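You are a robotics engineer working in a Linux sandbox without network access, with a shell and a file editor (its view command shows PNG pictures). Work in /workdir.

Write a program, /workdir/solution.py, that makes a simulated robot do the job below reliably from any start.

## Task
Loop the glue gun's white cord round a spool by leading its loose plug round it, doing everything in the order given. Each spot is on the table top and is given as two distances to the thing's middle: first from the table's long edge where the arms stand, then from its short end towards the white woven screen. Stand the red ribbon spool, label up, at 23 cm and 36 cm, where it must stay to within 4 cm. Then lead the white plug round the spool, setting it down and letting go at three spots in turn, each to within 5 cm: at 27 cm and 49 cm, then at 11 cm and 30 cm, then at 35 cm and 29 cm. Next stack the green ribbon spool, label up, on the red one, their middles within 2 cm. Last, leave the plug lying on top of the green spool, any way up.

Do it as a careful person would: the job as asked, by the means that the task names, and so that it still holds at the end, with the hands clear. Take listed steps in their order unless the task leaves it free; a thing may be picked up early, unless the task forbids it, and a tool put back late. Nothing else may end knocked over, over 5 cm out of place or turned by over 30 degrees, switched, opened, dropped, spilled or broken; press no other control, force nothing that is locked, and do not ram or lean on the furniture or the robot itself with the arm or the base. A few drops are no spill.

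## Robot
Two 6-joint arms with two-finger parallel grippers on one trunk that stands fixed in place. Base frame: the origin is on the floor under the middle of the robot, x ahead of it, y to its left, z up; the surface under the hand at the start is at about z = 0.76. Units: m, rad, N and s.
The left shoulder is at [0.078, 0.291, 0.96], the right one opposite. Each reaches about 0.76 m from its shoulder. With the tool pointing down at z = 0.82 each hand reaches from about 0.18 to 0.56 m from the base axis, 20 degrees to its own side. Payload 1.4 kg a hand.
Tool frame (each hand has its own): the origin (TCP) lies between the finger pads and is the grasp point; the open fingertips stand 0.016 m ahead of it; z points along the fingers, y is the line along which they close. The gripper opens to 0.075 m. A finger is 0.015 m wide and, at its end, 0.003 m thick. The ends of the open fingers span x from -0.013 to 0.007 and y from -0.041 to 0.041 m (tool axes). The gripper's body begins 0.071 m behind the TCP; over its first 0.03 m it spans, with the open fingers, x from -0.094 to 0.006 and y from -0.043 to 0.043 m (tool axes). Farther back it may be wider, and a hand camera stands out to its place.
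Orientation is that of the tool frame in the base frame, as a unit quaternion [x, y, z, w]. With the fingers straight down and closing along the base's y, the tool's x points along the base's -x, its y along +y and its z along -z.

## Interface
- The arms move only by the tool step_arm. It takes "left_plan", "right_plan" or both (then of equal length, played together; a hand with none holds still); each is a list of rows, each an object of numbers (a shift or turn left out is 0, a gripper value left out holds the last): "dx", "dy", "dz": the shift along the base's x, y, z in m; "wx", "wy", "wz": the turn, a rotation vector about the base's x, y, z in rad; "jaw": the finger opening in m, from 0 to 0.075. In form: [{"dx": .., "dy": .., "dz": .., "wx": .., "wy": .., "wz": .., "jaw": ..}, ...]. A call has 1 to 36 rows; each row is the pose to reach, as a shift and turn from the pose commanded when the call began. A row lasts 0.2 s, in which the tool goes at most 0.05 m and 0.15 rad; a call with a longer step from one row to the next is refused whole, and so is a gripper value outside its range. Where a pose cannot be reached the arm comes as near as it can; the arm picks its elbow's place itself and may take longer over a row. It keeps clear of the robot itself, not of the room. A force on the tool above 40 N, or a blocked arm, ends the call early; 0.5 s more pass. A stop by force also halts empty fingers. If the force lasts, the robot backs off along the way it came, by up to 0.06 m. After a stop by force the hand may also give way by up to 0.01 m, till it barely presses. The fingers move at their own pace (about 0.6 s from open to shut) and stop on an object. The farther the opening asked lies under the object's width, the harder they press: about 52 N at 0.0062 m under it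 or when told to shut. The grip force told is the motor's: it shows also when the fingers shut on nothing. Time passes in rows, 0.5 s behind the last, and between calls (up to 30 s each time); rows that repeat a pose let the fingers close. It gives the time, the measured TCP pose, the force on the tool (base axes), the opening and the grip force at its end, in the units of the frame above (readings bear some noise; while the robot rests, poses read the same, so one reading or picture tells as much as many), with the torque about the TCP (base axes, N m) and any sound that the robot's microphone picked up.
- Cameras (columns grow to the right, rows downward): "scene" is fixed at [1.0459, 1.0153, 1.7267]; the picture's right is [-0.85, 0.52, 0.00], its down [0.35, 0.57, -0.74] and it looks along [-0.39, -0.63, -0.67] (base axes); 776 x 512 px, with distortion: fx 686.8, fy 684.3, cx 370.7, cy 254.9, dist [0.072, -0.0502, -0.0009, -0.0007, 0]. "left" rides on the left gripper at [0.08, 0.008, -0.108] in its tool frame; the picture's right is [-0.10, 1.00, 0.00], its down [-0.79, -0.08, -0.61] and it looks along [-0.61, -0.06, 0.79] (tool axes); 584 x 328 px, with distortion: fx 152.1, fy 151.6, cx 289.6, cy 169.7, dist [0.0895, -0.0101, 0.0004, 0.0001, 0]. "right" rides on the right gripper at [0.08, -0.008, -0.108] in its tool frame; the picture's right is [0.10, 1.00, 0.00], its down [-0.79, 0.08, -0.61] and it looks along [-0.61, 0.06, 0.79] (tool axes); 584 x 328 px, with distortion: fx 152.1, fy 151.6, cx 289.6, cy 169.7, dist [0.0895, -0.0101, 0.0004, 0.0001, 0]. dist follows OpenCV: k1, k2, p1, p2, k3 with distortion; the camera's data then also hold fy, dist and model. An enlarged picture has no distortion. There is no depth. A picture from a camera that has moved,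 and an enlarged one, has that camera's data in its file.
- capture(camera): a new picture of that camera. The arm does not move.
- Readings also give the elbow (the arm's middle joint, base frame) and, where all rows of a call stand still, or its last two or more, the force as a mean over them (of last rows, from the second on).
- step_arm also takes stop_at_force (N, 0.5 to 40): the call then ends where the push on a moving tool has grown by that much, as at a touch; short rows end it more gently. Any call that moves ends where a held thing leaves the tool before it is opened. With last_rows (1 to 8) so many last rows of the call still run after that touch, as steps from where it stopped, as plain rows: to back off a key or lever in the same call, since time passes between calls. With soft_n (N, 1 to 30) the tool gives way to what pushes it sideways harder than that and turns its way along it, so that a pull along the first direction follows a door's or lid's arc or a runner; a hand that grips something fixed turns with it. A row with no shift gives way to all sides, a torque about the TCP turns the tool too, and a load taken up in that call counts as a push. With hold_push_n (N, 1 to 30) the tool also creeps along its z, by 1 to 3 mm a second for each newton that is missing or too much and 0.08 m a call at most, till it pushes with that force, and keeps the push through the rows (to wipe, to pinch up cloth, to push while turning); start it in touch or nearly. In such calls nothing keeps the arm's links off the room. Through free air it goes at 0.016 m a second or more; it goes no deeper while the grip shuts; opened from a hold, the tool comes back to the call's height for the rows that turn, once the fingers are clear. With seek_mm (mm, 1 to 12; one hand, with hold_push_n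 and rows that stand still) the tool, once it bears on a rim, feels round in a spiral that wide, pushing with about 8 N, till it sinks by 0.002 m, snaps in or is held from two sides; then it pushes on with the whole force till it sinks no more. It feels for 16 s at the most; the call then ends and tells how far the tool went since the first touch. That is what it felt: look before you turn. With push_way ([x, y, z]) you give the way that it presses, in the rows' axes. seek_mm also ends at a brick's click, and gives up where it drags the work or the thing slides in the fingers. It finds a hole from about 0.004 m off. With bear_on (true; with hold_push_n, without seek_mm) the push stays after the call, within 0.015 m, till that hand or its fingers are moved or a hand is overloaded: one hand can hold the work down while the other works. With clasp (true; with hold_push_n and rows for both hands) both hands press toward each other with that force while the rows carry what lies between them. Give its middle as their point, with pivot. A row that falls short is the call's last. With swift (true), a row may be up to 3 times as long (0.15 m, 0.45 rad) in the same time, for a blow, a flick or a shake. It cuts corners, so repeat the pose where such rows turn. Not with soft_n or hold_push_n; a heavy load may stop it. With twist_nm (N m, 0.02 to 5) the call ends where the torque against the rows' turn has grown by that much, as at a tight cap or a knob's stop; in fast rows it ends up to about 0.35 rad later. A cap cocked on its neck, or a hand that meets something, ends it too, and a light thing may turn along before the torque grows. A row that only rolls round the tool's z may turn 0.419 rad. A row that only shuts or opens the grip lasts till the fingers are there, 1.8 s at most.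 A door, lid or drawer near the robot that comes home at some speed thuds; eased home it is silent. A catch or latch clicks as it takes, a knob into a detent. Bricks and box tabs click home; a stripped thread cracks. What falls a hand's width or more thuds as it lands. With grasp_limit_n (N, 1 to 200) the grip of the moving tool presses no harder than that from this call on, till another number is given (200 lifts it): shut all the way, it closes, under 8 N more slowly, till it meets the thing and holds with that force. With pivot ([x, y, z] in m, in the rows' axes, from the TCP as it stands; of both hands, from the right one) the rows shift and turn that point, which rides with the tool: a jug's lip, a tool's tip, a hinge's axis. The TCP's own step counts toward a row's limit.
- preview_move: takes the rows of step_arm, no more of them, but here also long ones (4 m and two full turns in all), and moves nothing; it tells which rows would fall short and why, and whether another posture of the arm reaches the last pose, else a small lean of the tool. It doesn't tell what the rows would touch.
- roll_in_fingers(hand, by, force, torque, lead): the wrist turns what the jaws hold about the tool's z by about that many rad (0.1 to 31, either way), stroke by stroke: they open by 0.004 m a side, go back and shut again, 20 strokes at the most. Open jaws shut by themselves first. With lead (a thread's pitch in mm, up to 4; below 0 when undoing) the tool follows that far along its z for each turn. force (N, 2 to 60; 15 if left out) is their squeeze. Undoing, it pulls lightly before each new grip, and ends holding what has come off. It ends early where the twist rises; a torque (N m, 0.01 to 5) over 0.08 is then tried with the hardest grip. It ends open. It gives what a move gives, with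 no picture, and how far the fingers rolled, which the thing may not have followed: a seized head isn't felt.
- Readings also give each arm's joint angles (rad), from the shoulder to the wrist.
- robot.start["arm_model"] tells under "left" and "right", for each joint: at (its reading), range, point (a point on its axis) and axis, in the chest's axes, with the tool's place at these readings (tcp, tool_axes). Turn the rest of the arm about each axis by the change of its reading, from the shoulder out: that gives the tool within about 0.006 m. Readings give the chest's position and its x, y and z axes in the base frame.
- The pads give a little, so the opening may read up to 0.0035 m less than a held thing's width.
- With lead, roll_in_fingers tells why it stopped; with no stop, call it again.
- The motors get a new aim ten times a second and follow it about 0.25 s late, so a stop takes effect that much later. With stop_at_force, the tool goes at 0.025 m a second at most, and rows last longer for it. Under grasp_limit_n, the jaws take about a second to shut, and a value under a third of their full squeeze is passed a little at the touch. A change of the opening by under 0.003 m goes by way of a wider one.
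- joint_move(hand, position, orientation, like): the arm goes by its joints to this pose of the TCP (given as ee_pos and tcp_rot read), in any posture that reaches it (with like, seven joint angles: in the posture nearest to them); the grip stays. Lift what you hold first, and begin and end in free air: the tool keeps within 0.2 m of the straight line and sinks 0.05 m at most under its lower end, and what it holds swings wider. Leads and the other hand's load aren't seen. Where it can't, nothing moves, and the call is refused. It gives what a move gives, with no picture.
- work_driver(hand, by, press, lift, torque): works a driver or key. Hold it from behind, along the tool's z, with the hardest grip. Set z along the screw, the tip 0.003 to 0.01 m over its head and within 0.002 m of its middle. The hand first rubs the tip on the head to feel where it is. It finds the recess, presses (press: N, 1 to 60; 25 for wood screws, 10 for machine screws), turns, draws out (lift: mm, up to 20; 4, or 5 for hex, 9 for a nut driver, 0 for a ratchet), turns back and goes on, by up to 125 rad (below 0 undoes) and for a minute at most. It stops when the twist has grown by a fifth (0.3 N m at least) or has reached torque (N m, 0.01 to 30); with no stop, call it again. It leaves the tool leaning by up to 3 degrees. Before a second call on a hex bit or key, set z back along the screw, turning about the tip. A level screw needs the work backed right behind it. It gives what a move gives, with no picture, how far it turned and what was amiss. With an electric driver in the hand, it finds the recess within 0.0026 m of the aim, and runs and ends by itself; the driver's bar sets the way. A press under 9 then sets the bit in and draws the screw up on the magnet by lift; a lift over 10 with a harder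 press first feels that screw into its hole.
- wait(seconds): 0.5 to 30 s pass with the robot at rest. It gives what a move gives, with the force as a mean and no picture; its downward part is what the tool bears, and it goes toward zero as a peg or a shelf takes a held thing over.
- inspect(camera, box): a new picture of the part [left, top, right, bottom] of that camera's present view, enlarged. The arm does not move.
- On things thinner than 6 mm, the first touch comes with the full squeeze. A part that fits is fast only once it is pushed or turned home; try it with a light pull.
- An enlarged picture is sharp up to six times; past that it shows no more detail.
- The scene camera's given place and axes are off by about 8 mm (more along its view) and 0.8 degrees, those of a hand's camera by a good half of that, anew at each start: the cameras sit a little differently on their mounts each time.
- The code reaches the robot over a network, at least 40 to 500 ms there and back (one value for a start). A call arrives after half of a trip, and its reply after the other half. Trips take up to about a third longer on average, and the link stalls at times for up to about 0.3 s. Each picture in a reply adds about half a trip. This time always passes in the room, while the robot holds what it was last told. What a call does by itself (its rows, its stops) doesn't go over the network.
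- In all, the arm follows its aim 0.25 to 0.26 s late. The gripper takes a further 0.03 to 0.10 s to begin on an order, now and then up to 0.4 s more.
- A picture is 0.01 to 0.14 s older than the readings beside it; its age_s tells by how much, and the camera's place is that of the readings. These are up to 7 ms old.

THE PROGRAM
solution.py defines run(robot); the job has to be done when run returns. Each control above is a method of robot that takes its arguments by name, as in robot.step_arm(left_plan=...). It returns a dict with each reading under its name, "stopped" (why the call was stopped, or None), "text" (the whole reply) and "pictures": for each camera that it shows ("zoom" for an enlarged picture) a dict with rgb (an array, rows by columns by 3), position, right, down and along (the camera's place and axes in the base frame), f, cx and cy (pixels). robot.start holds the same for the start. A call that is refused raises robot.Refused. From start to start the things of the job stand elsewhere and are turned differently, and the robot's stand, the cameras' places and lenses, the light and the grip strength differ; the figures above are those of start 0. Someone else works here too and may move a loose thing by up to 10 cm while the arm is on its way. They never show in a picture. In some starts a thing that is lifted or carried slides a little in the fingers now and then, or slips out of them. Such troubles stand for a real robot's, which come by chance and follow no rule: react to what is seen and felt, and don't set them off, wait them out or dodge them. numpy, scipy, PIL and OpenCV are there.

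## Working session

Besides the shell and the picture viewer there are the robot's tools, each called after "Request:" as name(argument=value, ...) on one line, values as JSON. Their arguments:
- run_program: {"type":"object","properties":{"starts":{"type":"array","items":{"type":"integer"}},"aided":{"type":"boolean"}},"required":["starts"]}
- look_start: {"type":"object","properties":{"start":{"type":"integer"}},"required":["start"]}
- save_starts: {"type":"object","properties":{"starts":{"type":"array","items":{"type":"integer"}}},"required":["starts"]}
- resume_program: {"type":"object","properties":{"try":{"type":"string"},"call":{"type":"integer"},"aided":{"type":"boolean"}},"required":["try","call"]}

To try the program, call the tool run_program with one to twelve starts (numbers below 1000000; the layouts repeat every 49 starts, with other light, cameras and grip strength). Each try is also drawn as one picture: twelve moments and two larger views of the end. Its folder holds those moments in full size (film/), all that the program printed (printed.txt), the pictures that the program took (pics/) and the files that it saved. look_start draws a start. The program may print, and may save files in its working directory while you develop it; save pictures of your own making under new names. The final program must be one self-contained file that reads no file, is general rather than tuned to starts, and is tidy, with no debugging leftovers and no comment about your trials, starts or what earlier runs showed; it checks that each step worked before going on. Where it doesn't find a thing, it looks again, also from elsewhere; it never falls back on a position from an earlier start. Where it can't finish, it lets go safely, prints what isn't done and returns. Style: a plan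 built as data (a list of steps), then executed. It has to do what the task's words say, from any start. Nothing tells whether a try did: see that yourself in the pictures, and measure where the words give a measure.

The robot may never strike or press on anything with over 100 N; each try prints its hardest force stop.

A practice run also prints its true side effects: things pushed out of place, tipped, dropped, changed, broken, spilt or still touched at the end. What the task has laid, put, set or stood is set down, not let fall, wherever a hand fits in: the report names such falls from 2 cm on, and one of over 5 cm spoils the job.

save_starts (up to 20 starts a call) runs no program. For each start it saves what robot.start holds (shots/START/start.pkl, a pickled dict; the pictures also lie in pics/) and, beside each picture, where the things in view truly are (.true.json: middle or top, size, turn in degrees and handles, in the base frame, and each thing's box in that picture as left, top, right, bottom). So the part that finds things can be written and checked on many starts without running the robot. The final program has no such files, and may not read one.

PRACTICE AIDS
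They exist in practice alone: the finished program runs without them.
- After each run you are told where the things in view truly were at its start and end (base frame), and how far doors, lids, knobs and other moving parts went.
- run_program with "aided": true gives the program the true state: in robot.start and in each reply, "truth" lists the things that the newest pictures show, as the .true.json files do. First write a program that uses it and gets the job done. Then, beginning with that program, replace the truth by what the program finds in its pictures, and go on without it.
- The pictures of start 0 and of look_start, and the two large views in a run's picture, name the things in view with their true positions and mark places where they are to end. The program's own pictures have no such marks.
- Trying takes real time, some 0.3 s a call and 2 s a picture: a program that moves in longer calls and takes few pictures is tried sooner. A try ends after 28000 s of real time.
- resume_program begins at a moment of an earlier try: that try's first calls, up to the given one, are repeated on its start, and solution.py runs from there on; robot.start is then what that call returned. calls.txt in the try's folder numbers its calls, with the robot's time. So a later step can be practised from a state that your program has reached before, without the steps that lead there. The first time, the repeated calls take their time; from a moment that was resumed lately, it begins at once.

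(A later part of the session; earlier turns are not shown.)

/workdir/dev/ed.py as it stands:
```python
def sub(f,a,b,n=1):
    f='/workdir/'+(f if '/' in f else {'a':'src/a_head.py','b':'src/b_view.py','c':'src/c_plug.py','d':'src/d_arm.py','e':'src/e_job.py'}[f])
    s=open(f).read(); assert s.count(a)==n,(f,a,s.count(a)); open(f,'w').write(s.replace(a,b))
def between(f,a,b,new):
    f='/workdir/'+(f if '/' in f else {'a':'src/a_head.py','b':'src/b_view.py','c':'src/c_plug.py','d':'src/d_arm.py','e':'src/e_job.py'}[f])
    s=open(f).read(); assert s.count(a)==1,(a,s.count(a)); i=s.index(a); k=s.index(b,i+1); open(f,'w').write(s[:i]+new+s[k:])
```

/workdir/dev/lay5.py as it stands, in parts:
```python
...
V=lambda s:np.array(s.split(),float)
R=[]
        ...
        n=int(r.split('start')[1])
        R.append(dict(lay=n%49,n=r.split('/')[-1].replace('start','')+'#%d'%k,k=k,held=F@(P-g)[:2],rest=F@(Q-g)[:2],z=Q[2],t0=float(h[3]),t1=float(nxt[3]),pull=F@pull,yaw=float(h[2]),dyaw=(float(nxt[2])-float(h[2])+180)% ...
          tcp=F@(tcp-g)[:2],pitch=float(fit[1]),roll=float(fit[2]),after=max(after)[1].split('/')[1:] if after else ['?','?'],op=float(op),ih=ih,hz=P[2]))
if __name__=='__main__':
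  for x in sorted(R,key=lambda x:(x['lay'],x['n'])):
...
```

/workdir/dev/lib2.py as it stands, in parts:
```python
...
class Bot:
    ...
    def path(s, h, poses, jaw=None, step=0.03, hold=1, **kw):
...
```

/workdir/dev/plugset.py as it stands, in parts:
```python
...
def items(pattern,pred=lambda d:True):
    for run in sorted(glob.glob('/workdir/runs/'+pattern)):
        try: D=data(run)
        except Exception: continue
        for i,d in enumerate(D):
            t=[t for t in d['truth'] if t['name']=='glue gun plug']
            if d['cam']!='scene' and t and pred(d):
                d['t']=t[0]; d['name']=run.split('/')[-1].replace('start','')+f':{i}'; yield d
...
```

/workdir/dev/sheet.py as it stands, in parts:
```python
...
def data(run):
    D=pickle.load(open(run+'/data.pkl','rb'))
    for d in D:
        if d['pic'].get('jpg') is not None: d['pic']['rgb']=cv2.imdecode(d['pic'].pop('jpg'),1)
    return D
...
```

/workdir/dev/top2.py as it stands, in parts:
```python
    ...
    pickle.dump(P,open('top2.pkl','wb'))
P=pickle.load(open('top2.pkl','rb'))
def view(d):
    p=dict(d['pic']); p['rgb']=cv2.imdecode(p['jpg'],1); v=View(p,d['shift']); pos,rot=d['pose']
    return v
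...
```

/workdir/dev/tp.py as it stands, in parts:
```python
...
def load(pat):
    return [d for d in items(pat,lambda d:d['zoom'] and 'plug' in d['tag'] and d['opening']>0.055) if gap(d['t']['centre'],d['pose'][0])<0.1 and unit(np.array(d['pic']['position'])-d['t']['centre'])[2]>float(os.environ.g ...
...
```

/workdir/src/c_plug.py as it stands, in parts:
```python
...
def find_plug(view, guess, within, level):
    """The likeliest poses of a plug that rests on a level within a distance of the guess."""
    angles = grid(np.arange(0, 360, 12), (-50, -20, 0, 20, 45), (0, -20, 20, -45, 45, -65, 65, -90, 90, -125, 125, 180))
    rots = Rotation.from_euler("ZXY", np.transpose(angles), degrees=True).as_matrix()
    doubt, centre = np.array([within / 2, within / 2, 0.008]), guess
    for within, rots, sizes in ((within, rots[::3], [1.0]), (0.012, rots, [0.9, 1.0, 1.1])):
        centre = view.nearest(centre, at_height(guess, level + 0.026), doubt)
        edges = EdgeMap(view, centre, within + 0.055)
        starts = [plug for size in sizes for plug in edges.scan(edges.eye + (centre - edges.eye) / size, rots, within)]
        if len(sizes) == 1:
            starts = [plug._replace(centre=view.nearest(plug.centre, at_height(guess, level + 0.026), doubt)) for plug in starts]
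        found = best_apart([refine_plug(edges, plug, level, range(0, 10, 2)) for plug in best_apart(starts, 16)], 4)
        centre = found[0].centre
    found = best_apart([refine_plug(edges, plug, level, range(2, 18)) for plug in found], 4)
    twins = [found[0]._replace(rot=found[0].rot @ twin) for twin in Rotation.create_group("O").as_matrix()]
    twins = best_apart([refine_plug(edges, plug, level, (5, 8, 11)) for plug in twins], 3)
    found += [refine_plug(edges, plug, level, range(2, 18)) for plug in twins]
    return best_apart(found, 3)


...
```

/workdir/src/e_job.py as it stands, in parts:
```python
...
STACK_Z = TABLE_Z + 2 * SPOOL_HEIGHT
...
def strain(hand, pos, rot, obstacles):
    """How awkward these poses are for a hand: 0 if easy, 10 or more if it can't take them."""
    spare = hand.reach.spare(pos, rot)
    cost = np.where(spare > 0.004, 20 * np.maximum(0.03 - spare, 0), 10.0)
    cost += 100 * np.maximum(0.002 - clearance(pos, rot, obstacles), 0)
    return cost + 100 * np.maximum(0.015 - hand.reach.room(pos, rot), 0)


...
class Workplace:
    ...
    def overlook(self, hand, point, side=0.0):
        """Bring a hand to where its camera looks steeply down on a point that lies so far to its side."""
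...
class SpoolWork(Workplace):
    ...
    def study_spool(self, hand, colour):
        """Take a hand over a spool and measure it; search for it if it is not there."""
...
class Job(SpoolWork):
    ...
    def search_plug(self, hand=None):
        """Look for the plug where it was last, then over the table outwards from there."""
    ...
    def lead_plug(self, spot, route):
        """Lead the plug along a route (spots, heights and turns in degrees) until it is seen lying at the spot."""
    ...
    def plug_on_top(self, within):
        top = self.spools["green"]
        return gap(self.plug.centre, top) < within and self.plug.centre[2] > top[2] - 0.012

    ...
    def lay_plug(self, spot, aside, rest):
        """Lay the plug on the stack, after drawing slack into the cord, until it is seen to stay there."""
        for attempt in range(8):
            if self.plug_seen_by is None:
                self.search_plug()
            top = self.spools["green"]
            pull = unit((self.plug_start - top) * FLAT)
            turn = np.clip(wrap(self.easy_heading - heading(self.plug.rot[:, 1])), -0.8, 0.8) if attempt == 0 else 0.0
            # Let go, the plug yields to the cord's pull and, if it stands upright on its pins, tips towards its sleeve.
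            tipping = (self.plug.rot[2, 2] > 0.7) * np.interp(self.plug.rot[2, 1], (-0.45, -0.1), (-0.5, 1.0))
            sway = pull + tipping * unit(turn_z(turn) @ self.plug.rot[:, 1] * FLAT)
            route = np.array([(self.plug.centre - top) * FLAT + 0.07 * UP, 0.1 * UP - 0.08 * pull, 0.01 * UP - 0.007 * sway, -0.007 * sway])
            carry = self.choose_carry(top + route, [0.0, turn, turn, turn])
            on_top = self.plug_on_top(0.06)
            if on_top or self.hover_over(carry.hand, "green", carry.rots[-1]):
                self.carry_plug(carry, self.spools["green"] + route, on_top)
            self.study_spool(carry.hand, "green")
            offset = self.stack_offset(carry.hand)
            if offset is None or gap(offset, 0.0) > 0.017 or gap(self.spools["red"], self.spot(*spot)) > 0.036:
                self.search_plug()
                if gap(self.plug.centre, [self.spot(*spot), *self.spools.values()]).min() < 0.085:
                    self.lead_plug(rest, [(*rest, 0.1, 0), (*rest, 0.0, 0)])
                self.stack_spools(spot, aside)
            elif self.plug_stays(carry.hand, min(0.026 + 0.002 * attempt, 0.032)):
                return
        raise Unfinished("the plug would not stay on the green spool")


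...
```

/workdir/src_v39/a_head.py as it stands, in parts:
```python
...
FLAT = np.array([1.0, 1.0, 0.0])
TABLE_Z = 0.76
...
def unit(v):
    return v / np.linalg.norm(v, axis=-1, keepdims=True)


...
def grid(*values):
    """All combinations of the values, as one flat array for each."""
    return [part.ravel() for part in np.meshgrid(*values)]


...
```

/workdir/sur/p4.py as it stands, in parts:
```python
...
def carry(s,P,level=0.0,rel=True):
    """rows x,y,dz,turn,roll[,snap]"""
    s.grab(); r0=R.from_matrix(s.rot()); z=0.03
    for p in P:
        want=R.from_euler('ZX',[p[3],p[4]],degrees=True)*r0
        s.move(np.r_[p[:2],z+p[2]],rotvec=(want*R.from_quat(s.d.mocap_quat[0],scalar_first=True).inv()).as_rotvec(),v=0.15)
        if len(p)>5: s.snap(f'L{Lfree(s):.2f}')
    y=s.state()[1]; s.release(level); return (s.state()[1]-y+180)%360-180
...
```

```bash
cd /workdir/dev; sed -i "s/^P=pickle.load(open('top2.pkl','rb'))/P=pickle.load(open('top2.pkl','rb')); P=P[::int(os.environ.get('EVERY',1))]/" top2.py; (V=1 python3 hang.py > hang.out 2>&1 &) ; time EVERY=3 python3 top2.py top_new.pkl; cat hang.out; python3 - <<'E'
import pickle,numpy as np
np.set_printoptions(precision=1,suppress=True)
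o=dict(pickle.load(open('top_old.pkl','rb')))
for n,r in pickle.load(open('top_new.pkl','rb')):
    f=lambda r:'none' if r is None else '%.2f %s %s'%(r[0],r[1],r[3])
    print(n,f(o[n]),'|',f(r))
E
```

```text
22 none 3 ok 18 mean [0.2 0.3 0. ] sd [0.3 0.5 0.1]
035_294037:83 none
039_5000:77 0.33 [1.  0.9 0.7] 109 52/-42/169
041_800066:117 none
041_800066:123 none
040 464 level 0.760 first 0.16 [6.5 0.6 6.3] 15/-10/-77 | agreed none
040 464 level 0.828 first 0.20 [5.7 1.  7.7] -72/-24/-4 | agreed none
040 499 level 0.760 first -0.02 [ 8.  -4.8  4.4] -84/-58/74 | agreed none
040 499 level 0.828 first 0.22 [ 6.1 -0.1  7.5] -48/-3/-162 | agreed none
            heights -24.0 -6.0 -6.0 miss 0.0017109772090383292 [0.3 0.4]
040 637 level 0.760 first 0.22 [3.4 0.1 0.6] -76/-5/180 | agreed 0.26 [ 2.8 -0.1  1.4] -78/-12/177
            heights -22.0 -10.0 -5.0 miss 0.0029631913340552 [0.2 0.4]
040 630 level 0.760 first 0.24 [ 3.5 -0.2  0.3] -77/-4/-180 | agreed 0.27 [ 2.9 -0.1  1.3] -77/-10/178
            heights -17.0 -4.0 -1.0 miss 0.009678996802216877 [0.4 0.5]
041 86 level 0.760 first 0.28 [4.8 1.5 3.1] -89/-67/-161 | agreed 0.44 [3.7 2.2 4.2] -117/-83/169
            heights -68.0 -6.0 -9.0 miss 0.0104201343421205 [0.4 0.4]
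041 86 level 0.828 first 0.44 [3.2 4.3 8.1] -2/-83/-78 | agreed none
            heights -13.0 2.0 -3.0 miss 0.009927177292687968 [0.4 0.5]
041 91 level 0.760 first 0.40 [4.1 2.4 4.3] -85/-87/-162 | agreed 0.43 [3.7 2.1 4.1] -117/-82/170
            heights -63.0 -2.0 -8.0 miss 0.010972820385768476 [0.4 0.4]
041 91 level 0.828 first 0.38 [3.  4.4 8.4] -8/-82/-85 | agreed none
            heights 28.0 -1.0 -1.0 miss 0.005877625764367354 [0.3 0.5]
041 93 level 0.760 first 0.30 [3.8 2.3 4.1] -46/-85/-124 | agreed 0.25 [3.4 2.8 4.1] -113/-81/174
041 93 level 0.828 first -0.01 [2.6 5.2 9.9] 170/-50/77 | agreed none
            heights -27.0 6.0 6.0 miss 0.013470677948649068 [0.2 0.2]
041 105 level 0.760 first 0.13 [ 8.5 -1.2  0. ] -7/2/-94 | agreed 0.13 [5.8 1.1 4.2] -86/-86/-166
            heights -55.0 -0.0 -3.0 miss 0.011382461729882557 [0.3 0.3]
041 105 level 0.828 first 0.32 [4.5 3.6 8.5] 36/-87/-44 | agreed none
041 107 level 0.760 first -0.00 [0.6 1.1 3.1] -60/5/29 | agreed none
            heights -22.0 0.0 -6.0 miss 0.004511319741761896 [0.3 0.4]
041 107 level 0.828 first 0.15 [4.  4.7 9.3] 163/3/72 | agreed 0.30 [4.2 2.8 8.6] -20/-87/-100
            heights 33.0 -3.0 7.0 miss 0.006353355787194338 [0.4 0.3]
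041 109 level 0.760 first 0.39 [4.1 1.4 4.4] -51/-68/-139 | agreed 0.16 [4.7 1.8 4.1] -102/-75/176
            heights -11.0 -12.0 -8.0 miss 0.005509763889874717 [0.2 0.4]
041 109 level 0.828 first 0.24 [4.  2.2 7.4] -108/-72/171 | agreed 0.35 [3.7 2.7 8.6] -106/-79/173
034_1025:76 0.40 [-0.3  1.   0.7] 40/-44/-4 | 0.42 [-0.   0.9 -0.1] 40/-45/-3
034_12345:75 0.55 [-0.1  0.1  0. ] -84/-33/-0 | 0.56 [-0.1  0.1  0. ] -83/-33/-1
034_34567:91 0.57 [-0.3  0.9  0.3] -156/-39/-13 | 0.57 [-0.2  0.9  0.1] -156/-39/-14
034_7777:86 0.72 [0.6 0.1 0. ] -16/-16/0 | 0.72 [0.6 0.1 0. ] -16/-16/0
035_122512:94 0.58 [-0.1  0.6  0.2] 83/-38/10 | 0.58 [-0.   0.6  0. ] 83/-38/10
035_294037:83 none | none
035_392041:84 0.37 [-0.2  0.6  0.4] 20/-42/-33 | 0.40 [-0.1  0.5 -0.2] 20/-42/-34
035_539047:86 0.42 [ 0.6 -0.3  0.3] -60/-37/11 | 0.43 [ 0.6 -0.3  0.1] -61/-37/9
038_122512:78 0.51 [-0.1  0.5 -0.1] 56/-35/6 | 0.51 [-0.1  0.5 -0.1] 57/-34/8
038_147014:107 0.49 [0.1 0.1 0.1] -39/-21/0 | 0.49 [0.1 0.1 0.1] -39/-21/0
038_294037:97 0.47 [0.4 0.7 0.1] 168/28/-2 | 0.47 [0.4 0.7 0.1] 168/28/-2
038_600001:90 0.48 [-0.3  1.1  0.5] 42/-43/3 | 0.49 [-0.1  1.  -0.1] 43/-42/3
038_600003:114 0.58 [ 0.5 -0.6  0.2] -61/-36/5 | 0.58 [ 0.5 -0.6  0.1] -61/-36/5
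038_600005:79 0.56 [0.2 1.  0. ] -105/-34/4 | 0.56 [0.2 1.  0. ] -106/-34/2
038_600006:94 0.53 [ 0.6 -0.1  0. ] 129/-1/73 | 0.53 [ 0.6 -0.1  0. ] 129/-1/73
039_5000:77 0.51 [ 0.4 -0.1  0. ] 53/-36/-15 | 0.33 [1.  0.9 0.7] 52/-42/169
039_700003:83 0.43 [ 0.   0.3 -0. ] -179/28/0 | 0.43 [ 0.   0.3 -0. ] -179/28/0
039_700024:84 0.49 [ 0.2 -0.1 -0.2] 17/-21/-84 | 0.50 [ 0.2 -0.1 -0.2] 18/-21/-85
039_700045:81 0.61 [0.5 0.1 0.1] -7/2/-91 | 0.61 [0.5 0.1 0.1] -7/2/-91
041_800017:83 0.42 [-0.1  0.2  0.7] 54/-44/-17 | 0.49 [0.1 0.  0. ] 55/-44/-16
041_800066:117 none | none
041_800066:123 none | none
real	4m43.601s
user	6m10.578s
sys	0m3.670s
```

```bash
cd /workdir/dev; cat > cross.py <<'E'
from tp import *
np.set_printoptions(precision=1,suppress=True)
for run,ii in (('041_start800066',(86,91,93,105,107,109)),('041_start800017',(83,)),('039_start5000',(77,)),('039_start700045',(81,))):
  D=data('/workdir/runs/'+run)
  for i in ii:
    t=[t for t in D[i]['truth'] if 'plug' in t['name']][0]; C=np.array(t['centre'])
    e=[np.array(d['pic']['position'])+d.get('shift',0) for d in D[i:i+2]]
    s=[unit(x-C) for x in e]
    print(run,i,D[i]['cam'],'eyes',(e[0]-C)*100,(e[1]-C)*100,'angle %.0f'%np.degrees(np.arccos(s[0]@s[1])),'shift' in D[i+1],[np.round(Rotation.from_matrix(d['pose'][1]@np.diag([-1,1,-1])).as_euler('ZYX',degrees=True)) for d in D[i:i+2]])
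E
python3 cross.py; grep -n "def overlook" -A12 ../src/e_job.py
```

```text
041_start800066 86 left eyes [-5.9  9.4 19.8] [-6.   2.3 20.1] angle 18 False [array([-29., -12.,   0.]), array([-75.,  -1.,   0.])]
041_start800066 91 left eyes [-5.6  9.6 19.2] [-6.1  2.6 20.3] angle 19 False [array([-30., -10.,   0.]), array([-75.,  -0.,  -0.])]
041_start800066 93 left eyes [-5.4  9.2 17.2] [-5.6  2.6 17.5] angle 19 True [array([-30.,  -6.,   0.]), array([-76.,   0.,  -0.])]
041_start800066 105 left eyes [-6.  10.6 18.3] [-5.7  3.  18.2] angle 20 False [array([-28., -12.,   0.]), array([-76.,  -1.,   0.])]
041_start800066 107 left eyes [-5.5 10.4 15.7] [-3.  -6.2 16.9] angle 53 False [array([-29.,  -6.,   0.]), array([ 44.,  -6., -15.])]
041_start800066 109 left eyes [ 0.8  4.8 21.5] [-6.2  1.9 16.5] angle 23 True [array([-98.,  -6.,  15.]), array([-79.,  -0.,   0.])]
041_start800017 83 left eyes [-6.4 11.1 21.1] [-5.2  3.7 19.4] angle 16 True [array([-30., -12.,   0.]), array([-78.,  -1.,   0.])]
039_start5000 77 left eyes [ 1.7  9.6 21.9] [-6.6 -4.5 18.2] angle 44 True [array([-98.,  -9.,  22.]), array([ 39.,  -8., -21.])]
039_start700045 81 left eyes [ 1.2  9.4 22.1] [-7.2 -2.3 16.7] angle 40 True [array([-104.,  -10.,   27.]), array([ 35.,  -8., -21.])]
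80:    def overlook(self, hand, point, side=0.0):
81-        """Bring a hand to where its camera looks steeply down on a point that lies so far to its side."""
82-        pitch, roll, ahead = grid(np.arange(-0.2, 1.1, 0.1), np.arange(-1.2, 1.21, 0.3), (0.02, 0.035))
83-        rots = tool_rotation(heading(point - hand.reach.base), pitch, 0.0, roll)
84-        pos = point - np.einsum("nij,jn->ni", rots, np.broadcast_arrays(ahead, side, 0.096))
85-        pos[:, 2] = np.maximum(pos[:, 2], max([TABLE_Z] + [top[2] for top, _ in self.obstacles()]) + 0.05)
86-        steepness = unit(pos + rots @ hand.mount[0] - point)[:, 2]
87-        best = np.argmin(strain(hand, pos, rots, []) - 5 * steepness + 0.4 * abs(roll) + 2 * np.maximum(-pitch, 0))
88-        self.take_turn(hand)
89-        hand.travel(pos[best], rots[best], OPEN)
90-
91-    def check_cameras(self):
92-        """Let each hand camera see its own fingertips a few times, against different parts of the table."""
```

```bash
cd /workdir/dev; cat > cross2.py <<'E'
import pickle,glob,numpy as np,sys,collections
unit=lambda v:v/np.linalg.norm(v)
A=[]
for r in sorted(sum([glob.glob('/workdir/runs/'+p) for p in sys.argv[1:]],[])):
    try: D=pickle.load(open(r+'/data.pkl','rb'))
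    except Exception: continue
    i=0; step='start'
    while i<len(D)-1:
        a,b=D[i:i+2]; i+=1
        if a['tag'] in('red','s1','s2','s3','stacked'): step=a['tag']
        if not(a['tag']==b['tag']=='locate_plug/look' and 'shift' in a): continue
        t=[t for t in a['truth'] if 'plug' in t['name']]
        if not t: continue
        i+=1; C=np.array(t[0]['centre']); s=[unit(np.array(d['pic']['position'])-C) for d in (a,b)]
        A.append((step+('top' if C[2]>0.82 else '')+a['cam'][0],np.degrees(np.arccos(s[0]@s[1]))))
G=collections.defaultdict(list)
for k,v in A: G[k].append(v)
for k,v in G.items(): print(k,len(v),np.percentile(v,[0,10,25,50,90]).round())
E
python3 cross2.py '035*' '038*' '039*' '041*'; grep -n "def locate_plug" -A32 ../src/e_job.py
```

```text
startr 26 [26. 27. 30. 34. 42.]
redr 65 [21. 30. 33. 35. 37.]
s1r 26 [21. 35. 36. 36. 38.]
s2l 68 [ 3. 34. 36. 38. 40.]
s1l 20 [35. 36. 36. 37. 39.]
stackedtopl 77 [ 2. 18. 23. 37. 60.]
redl 28 [22. 34. 37. 38. 41.]
stackedl 8 [26. 30. 32. 37. 41.]
stackedr 1 [36. 36. 36. 36. 36.]
stackedtopr 21 [  6.   7.  13.  30. 118.]
startl 12 [21. 26. 29. 35. 44.]
360:    def locate_plug(self, hand, guess, within):
361-        """Measure the plug from two places with a hand's camera; True if both pictures show it near the guess."""
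362-        levels = [TABLE_Z] + sorted(top[2] for top in self.spools.values() if gap(top, guess) < within + 0.02)[-1:]
363-        side, self.plug_seen_by = 0.07 * np.sign(hand.reach.base[1]), None
364-        self.overlook(hand, guess, -side)
365-        first = hand.look(guess, within + 0.035)
366-        found = [(level, find_plug(first, guess, within, level)) for level in levels]
367-        note_plugs(self, "FIND", first, [plugs[0] for _, plugs in found])
368-        found = [(level, plugs) for level, plugs in found if plugs[0].score > PLUG_FAINT]
369-        if not found:
370-            return False
371-        middle = np.mean([plugs[0].centre for _, plugs in found], axis=0)
372-        for place, aside in ((middle, side), (guess + [0.0, 0.04, 0.0], -side)):
373-            self.overlook(hand, place, aside)
374-            second = hand.look(middle, 0.045 + 0.02 * len(found))
375-            agreed = [agreed_plug([first, second], [plugs, find_plug(second, plugs[0].centre, 0.03, level)], level)
376-                      for level, plugs in found]
377-            note_plugs(self, "PLUG", second, agreed)
378-            agreed = [plug for plug in agreed if plug and not any(
379-                gap(plug.centre, top) < SPOOL_RADIUS and plug.centre[2] < top[2] - 0.02 for top in self.spools.values())]
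380-            if agreed:
381-                self.plug, self.plug_seen_by = max(agreed, key=lambda plug: plug.score), hand
382-            if agreed or max(plugs[0].score for _, plugs in found) < PLUG_CLEAR:
383-                break
384-        return bool(agreed)
385-
386-    def search_plug(self, hand=None):
387-        """Look for the plug where it was last, then over the table outwards from there."""
388-        last = self.plug.centre if self.plug else self.spot(0.4, 0.48, 0.025)
389-        if self.plug and self.locate_plug(hand or self.nearer_hand(last), last, 0.05):
390-            return
391-        spots = [self.spot(a, b, 0.025) for a, b in zip(*grid(np.arange(0.06, 0.55, 0.12), np.arange(0.06, 0.85, 0.12)))]
392-        tops = [top + 0.025 * UP for top in self.spools.values()]
```

```bash
cd /workdir; cat > dev/lay6.py <<'E'
exec(open('/workdir/dev/lay5.py').read().split("if __name__")[0].replace("R.append(dict(","hov=V(re.findall(r'spool green \\w \\[(.*?)\\]',pre+head)[-1]); R.append(dict(o=F@(tcp-hov)[:2],"))
np.set_printoptions(precision=2)
X=[x for x in R if x['k']==0 and np.linalg.norm(x['held'])<5 and x['z']>6]
for x in X:
    p,r=np.radians([x['pitch'],x['roll']]); x['up']=np.cos(p)*np.cos(r); x['za']=-np.sin(p)*np.cos(r); x['zl']=-np.sin(r); x['d']=x['rest']-x['o']
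    if x['z']<8.0: x['d']=x['d']+[1.2,0]   # the pins went over the rim
Y=[x for x in X if x['up']>0.48 and x['t0']<80]
A=np.concatenate([np.c_[x['pull'],[1,0],[x['za'],0],[0,x['zl']]] for x in Y]); b=np.concatenate([x['d'] for x in Y])
k=np.linalg.lstsq(A,b,rcond=None)[0]; e=(b-A@k).reshape(-1,2); print(len(Y),'pull cord za zl',k,'sd',e.std(0))
old=np.array([x['d']-0.7*x['pull']-0.7*np.array([(x['up']>0.7)*np.interp(np.sin(np.radians(x['pitch'])),(-0.45,-0.1),(-0.5,1)),0]) for x in Y]); print('now: mean',old.mean(0),'rms',np.sqrt((old**2).mean(0)))
for name,sel in (('back',lambda x:x['pull'][0]<-0.5),('across',lambda x:abs(x['pull'][0])<=0.5),('along',lambda x:x['pull'][0]>0.5)):
    for nm,s2 in (('up',lambda x:x['pitch']>-10),('tipped',lambda x:x['pitch']<=-10 and x['up']>0.7),('diag',lambda x:x['up']<=0.7)):
        I=[i for i,x in enumerate(Y) if sel(x) and s2(x)]
        if I: print(name,nm,len(I),'now',old[I].mean(0),old[I].std(0),'fit',e[I].mean(0),e[I].std(0))
for x,a,c in zip(Y,old,e):
    if max(np.linalg.norm(a),np.linalg.norm(c))>1.5: print(x['lay'],x['n'],x['pitch'],x['roll'],'pull',x['pull'],'now',a,'fit',c)
Z=[x for x in X if not(x['up']>0.48 and x['t0']<80)]
print('side',len(Z),[np.linalg.norm(x['d']-0.7*x['pull']).round(1) for x in Z])
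E
python3 dev/lay6.py
```

```text
79 pull cord za zl [ 0.54  0.78 -1.82 -0.81] sd [ 1.09  0.48]
now: mean [ 0.16 -0.17] rms [ 1.08  0.59]
back up 13 now [-0.11 -0.21] [ 0.78  0.51] fit [-0.53 -0.26] [ 0.84  0.49]
back tipped 3 now [-0.56 -0.72] [ 0.38  0.45] fit [-0.96 -0.32] [ 0.51  0.62]
across up 12 now [ 0.04 -0.24] [ 0.86  0.51] fit [ 0.06 -0.21] [ 0.83  0.40]
across tipped 19 now [ 0.28 -0.13] [ 1.27  0.58] fit [ 0.10 -0.05] [ 1.29  0.55]
across diag 3 now [ 1.83 -1.27] [ 0.80  0.20] fit [ 1.44 -0.79] [ 0.75  0.19]
along up 21 now [ 0.17  0.01] [ 1.01  0.45] fit [ 0.15 -0.03] [ 1.00  0.33]
along tipped 3 now [ 0.43 -0.25] [ 1.33  0.12] fit [ 0.32 -0.17] [ 1.31  0.25]
along diag 5 now [-0.09  0.18] [ 0.60  0.55] fit [-0.23 -0.14] [ 0.63  0.53]
23 025_72#0 2.0 15.0 pull [ 0.98  0.22] now [ 1.59  0.23] fit [ 1.60  0.05]
27 025_76#0 -17.0 -1.0 pull [-0.31  0.95] now [-1.90 -1.43] fit [-2.08 -1.26]
41 025_90#0 -22.0 -53.0 pull [ 0.39 -0.92] now [ 1.35 -1.55] fit [ 1.04 -1.05]
16 026_65#0 -20.0 17.0 pull [-0.12  0.99] now [ 1.76  0.09] fit [ 1.52  0.02]
23 026_72#0 9.0 12.0 pull [ 0.98  0.18] now [ 2.06  0.44] fit [ 1.86  0.30]
27 026_76#0 -18.0 0.0 pull [-0.40  0.92] now [-1.88 -1.49] fit [-2.10 -1.34]
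7 029_7#0 -15.0 -11.0 pull [ 0.14 -0.99] now [ 1.50 -0.19] fit [ 1.43 -0.20]
38 032_332#0 11.0 17.0 pull [-0.91  0.42] now [-1.15  0.14] fit [-1.71 -0.03]
45 033_1025#0 -19.0 -19.0 pull [ 0.35 -0.94] now [ 2.27 -0.40] fit [ 2.13 -0.29]
34 033_23456#0 8.0 -5.0 pull [-0.70 -0.71] now [ 1.45  0.71] fit [ 1.00  0.67]
22 033_34567#0 7.0 10.0 pull [-0.77  0.64] now [-0.92 -0.70] fit [-1.35 -0.74]
14 035_147014#0 -27.0 4.0 pull [ 0.99  0.14] now [-1.34 -0.41] fit [-1.49 -0.44]
43 035_441043#0 -21.0 -41.0 pull [ 0.55 -0.83] now [ 1.86 -0.23] fit [ 1.58  0.16]
37 038_294037#0 10.0 -0.0 pull [-0.94  0.34] now [-1.13 -0.49] fit [-1.69 -0.43]
2 039_5000#0 -31.0 -11.0 pull [ 0.28 -0.96] now [-1.55  0.74] fit [-1.72  0.73]
46 039_600002#0 4.0 -5.0 pull [ 0.51  0.86] now [-1.82 -1.07] fit [-1.95 -0.86]
38 039_700003#0 13.0 13.0 pull [-0.92  0.40] now [-1.03  0.06] fit [-1.66 -0.06]
45 039_700010#0 -16.0 -24.0 pull [ 0.29 -0.96] now [ 2.11 -0.15] fit [ 2.01  0.02]
24 039_700038#0 15.0 -8.0 pull [ 0.55 -0.84] now [ 2.35  0.49] fit [ 1.89  0.46]
43 041_800017#0 -19.0 -50.0 pull [-0.02 -1.00] now [ 1.19 -1.17] fit [ 0.79 -0.72]
43 041_800066#0 -16.0 -53.0 pull [ 0.07 -1.00] now [ 2.95 -1.08] fit [ 2.48 -0.60]
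side 15 [np.float64(1.4), np.float64(1.2), np.float64(1.6), np.float64(0.3), np.float64(0.5), np.float64(1.0), np.float64(2.1), np.float64(0.6), np.float64(2.8), np.float64(1.7), np.float64(1.4), np.float64(3.3), np.float64(1.3), np.float64(0.6), np.float64(1.4)]
```

```bash
cd /workdir/dev; cat > /tmp/e2.py <<'E'
import sys; sys.path.insert(0,'/workdir/dev')
from ed import *
sub('c','''    angles = grid(np.arange(0, 360, 12), (-50, -20, 0, 20, 45), (0,''','''    pitches = (-50, -20, 0, 20, 45) if level < TABLE_Z + 0.02 else (-80, -50, -20, 0, 20, 45)
    angles = grid(np.arange(0, 360, 12), pitches, (0,''')
sub('e','''    def overlook(self, hand, point, side=0.0):
        """Bring a hand to where its camera looks steeply down on a point that lies so far to its side."""''','''    def overlook(self, hand, point, side=0.0, unlike=None):
        """Bring a hand to where its camera looks steeply down on a point so far to its side, at an angle to an earlier view."""''')
sub('e','''        steepness = unit(pos + rots @ hand.mount[0] - point)[:, 2]
        best = np.argmin(strain(hand, pos, rots, []) - 5 * steepness + 0.4 * abs(roll) + 2 * np.maximum(-pitch, 0))
''','''        sights = unit(pos + rots @ hand.mount[0] - point)
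        cost = strain(hand, pos, rots, []) - 5 * sights[:, 2] + 0.4 * abs(roll) + 2 * np.maximum(-pitch, 0)
        if unlike:
            cost += 10 * np.maximum(0.58 - np.linalg.norm(sights - unit(unlike.position - point), axis=1), 0)
        best = cost.argmin()
''')
sub('e','            self.overlook(hand, place, aside)\n','            self.overlook(hand, place, aside, first)\n')
sub('e','''        for attempt in range(8):
            if self.plug_seen_by is None:
                self.search_plug()
            top = self.spools["green"]
''','''        retreat, drift = [(*rest, 0.1, 0), (*rest, 0.0, 0)], 0.0
        for attempt in range(8):
            if self.plug_seen_by is None:
                self.search_plug()
            top = self.spools["green"]
            if self.plug_on_top(0.06) and self.plug.rot[2, 1] < -0.87:  # it hangs over the rim, sleeve down
                drift = unit((self.plug.centre - top) * FLAT)
                self.lead_plug(rest, retreat)
''')
sub('e','sway = pull + tipping','sway = pull + drift + tipping')
sub('e','''            self.study_spool(carry.hand, "green")
            offset''','''            if self.study_spool(carry.hand, "green")[2] < STACK_Z - 0.02:
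                self.study_spool(carry.hand, "red")
            offset''')
sub('e','self.lead_plug(rest, [(*rest, 0.1, 0), (*rest, 0.0, 0)])','self.lead_plug(rest, retreat)')
E
python3 /tmp/e2.py; sed -i '/040 63/d' hang.py; time V=1 python3 hang.py; diff x.py x2.py; grep -n "DEV" ../src/*.py
```

```text
040 464 level 0.760 first 0.16 [6.5 0.6 6.3] 15/-10/-77 | agreed none
040 464 level 0.828 first 0.19 [6.1 1.1 7.4] 97/-90/-15 | agreed none
040 499 level 0.760 first -0.02 [ 8.  -4.8  4.4] -84/-58/74 | agreed none
040 499 level 0.828 first 0.22 [ 6.1 -0.1  7.5] -48/-3/-162 | agreed none
            heights -17.0 -4.0 -1.0 miss 0.009678996802216877 [0.4 0.5]
041 86 level 0.760 first 0.28 [4.8 1.5 3.1] -89/-67/-161 | agreed 0.44 [3.7 2.2 4.2] -117/-83/169
            heights -66.0 -4.0 -8.0 miss 0.011602285585082828 [0.5 0.3]
041 86 level 0.828 first 0.43 [3.1 4.3 8.2] -1/-82/-77 | agreed none
            heights -13.0 2.0 -3.0 miss 0.009927177292687968 [0.4 0.5]
041 91 level 0.760 first 0.40 [4.1 2.4 4.3] -85/-87/-162 | agreed 0.43 [3.7 2.1 4.1] -117/-82/170
            heights -65.0 -3.0 -9.0 miss 0.01007586559958735 [0.4 0.4]
041 91 level 0.828 first 0.38 [3.  4.4 8.4] -5/-83/-82 | agreed none
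            heights 28.0 -1.0 -1.0 miss 0.005877625764367354 [0.3 0.5]
041 93 level 0.760 first 0.30 [3.8 2.3 4.1] -46/-85/-124 | agreed 0.25 [3.4 2.8 4.1] -113/-81/174
            heights -24.0 -3.0 -16.0 miss 0.007643830411705701 [0.3 0.3]
041 93 level 0.828 first 0.27 [2.7 4.5 8.3] -13/-82/-89 | agreed 0.21 [2.2 4.3 8.6] -28/-82/-103
            heights -27.0 6.0 6.0 miss 0.013470677948649068 [0.2 0.2]
041 105 level 0.760 first 0.13 [ 8.5 -1.2  0. ] -7/2/-94 | agreed 0.13 [5.8 1.1 4.2] -86/-86/-166
            heights -57.0 1.0 -6.0 miss 0.011768699199448167 [0.3 0.3]
041 105 level 0.828 first 0.33 [4.5 3.7 8.6] 9/-87/-71 | agreed none
041 107 level 0.760 first -0.00 [0.6 1.1 3.1] -60/5/29 | agreed none
            heights -21.0 -0.0 -5.0 miss 0.004656852479765048 [0.3 0.5]
041 107 level 0.828 first 0.30 [4.2 3.8 8.5] 49/-86/-31 | agreed 0.32 [4.2 2.8 8.5] -21/-87/-101
            heights 33.0 -3.0 7.0 miss 0.006353355787194338 [0.4 0.3]
041 109 level 0.760 first 0.39 [4.1 1.4 4.4] -51/-68/-139 | agreed 0.16 [4.7 1.8 4.1] -102/-75/176
            heights -10.0 -12.0 -8.0 miss 0.005395528065246663 [0.2 0.5]
041 109 level 0.828 first 0.22 [4.  2.3 7.4] -107/-72/172 | agreed 0.34 [3.7 2.7 8.6] -112/-79/167
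49a50,55
> _stays=Job.plug_stays; _N=[0]
> def _forced(self,hand,within):
>     r=_stays(self,hand,within); _N[0]+=1
>     if r and _N[0]==1: note('FORCED RELAY'); return False
>     return r
> Job.plug_stays=_forced
../src/b_view.py:179:    measure_spool.best = best  # DEV
../src/d_arm.py:233:        seq = [heights[1] - level, heights[1] - self.aim[0][2]]  # DEV
../src/d_arm.py:237:            seq += [heights[-1] - now]  # DEV
real	2m19.769s
user	2m19.101s
sys	0m0.495s
```

```bash
cd /workdir && ls && wc -l src/*.py && cat build.sh && cat final.py && ls runs | tail -20
```

```text
build.sh
dev
final.py
pics
runs
shots
solution.py
solution_v30.py
solution_v38.py
solution_v39.py
src
src_v20
src_v24
src_v26
src_v29
src_v32
src_v33
src_v35
src_v39
start0
sur
   63 src/a_head.py
  230 src/b_view.py
  240 src/c_plug.py
  282 src/d_arm.py
  641 src/e_job.py
 1456 total
#!/bin/bash
# usage: build.sh dev/expN.py
cd /workdir
cat src/a_head.py src/b_view.py $(ls src/c_*.py 2>/dev/null) src/d_arm.py src/e_job.py dev/rec.py "$@" > solution.py
python3 -c "import ast;ast.parse(open('solution.py').read())"
"""Builds the tidy solution.py from src/."""
import re, ast
parts = []
for f in ("a_head", "b_view", "c_plug", "d_arm", "e_job"):
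    text = open(f"/workdir/src/{f}.py").read()
    lines = [l for l in text.split("\n") if not re.match(r"\s*note\w*\(", l) and not l.rstrip().endswith("# DEV")]
    parts.append("\n".join(lines).strip("\n"))
out = "\n\n\n".join(parts) + "\n"
ast.parse(out)
assert "note" not in out and "DEV" not in out
open("/workdir/solution.py", "w").write(out)
print(len(out.split("\n")), "lines; longest", max(map(len, out.split("\n"))))
039_start700024
039_start700031
039_start700038
039_start700045
039_start700053
039_start700061
040_start800001
040_start800005
040_start800009
040_start800013
040_start800017
040_start800021
040_start800025
040_start800029
040_start800033
040_start800037
040_start800041
040_start800045
041_start800017
041_start800066
```

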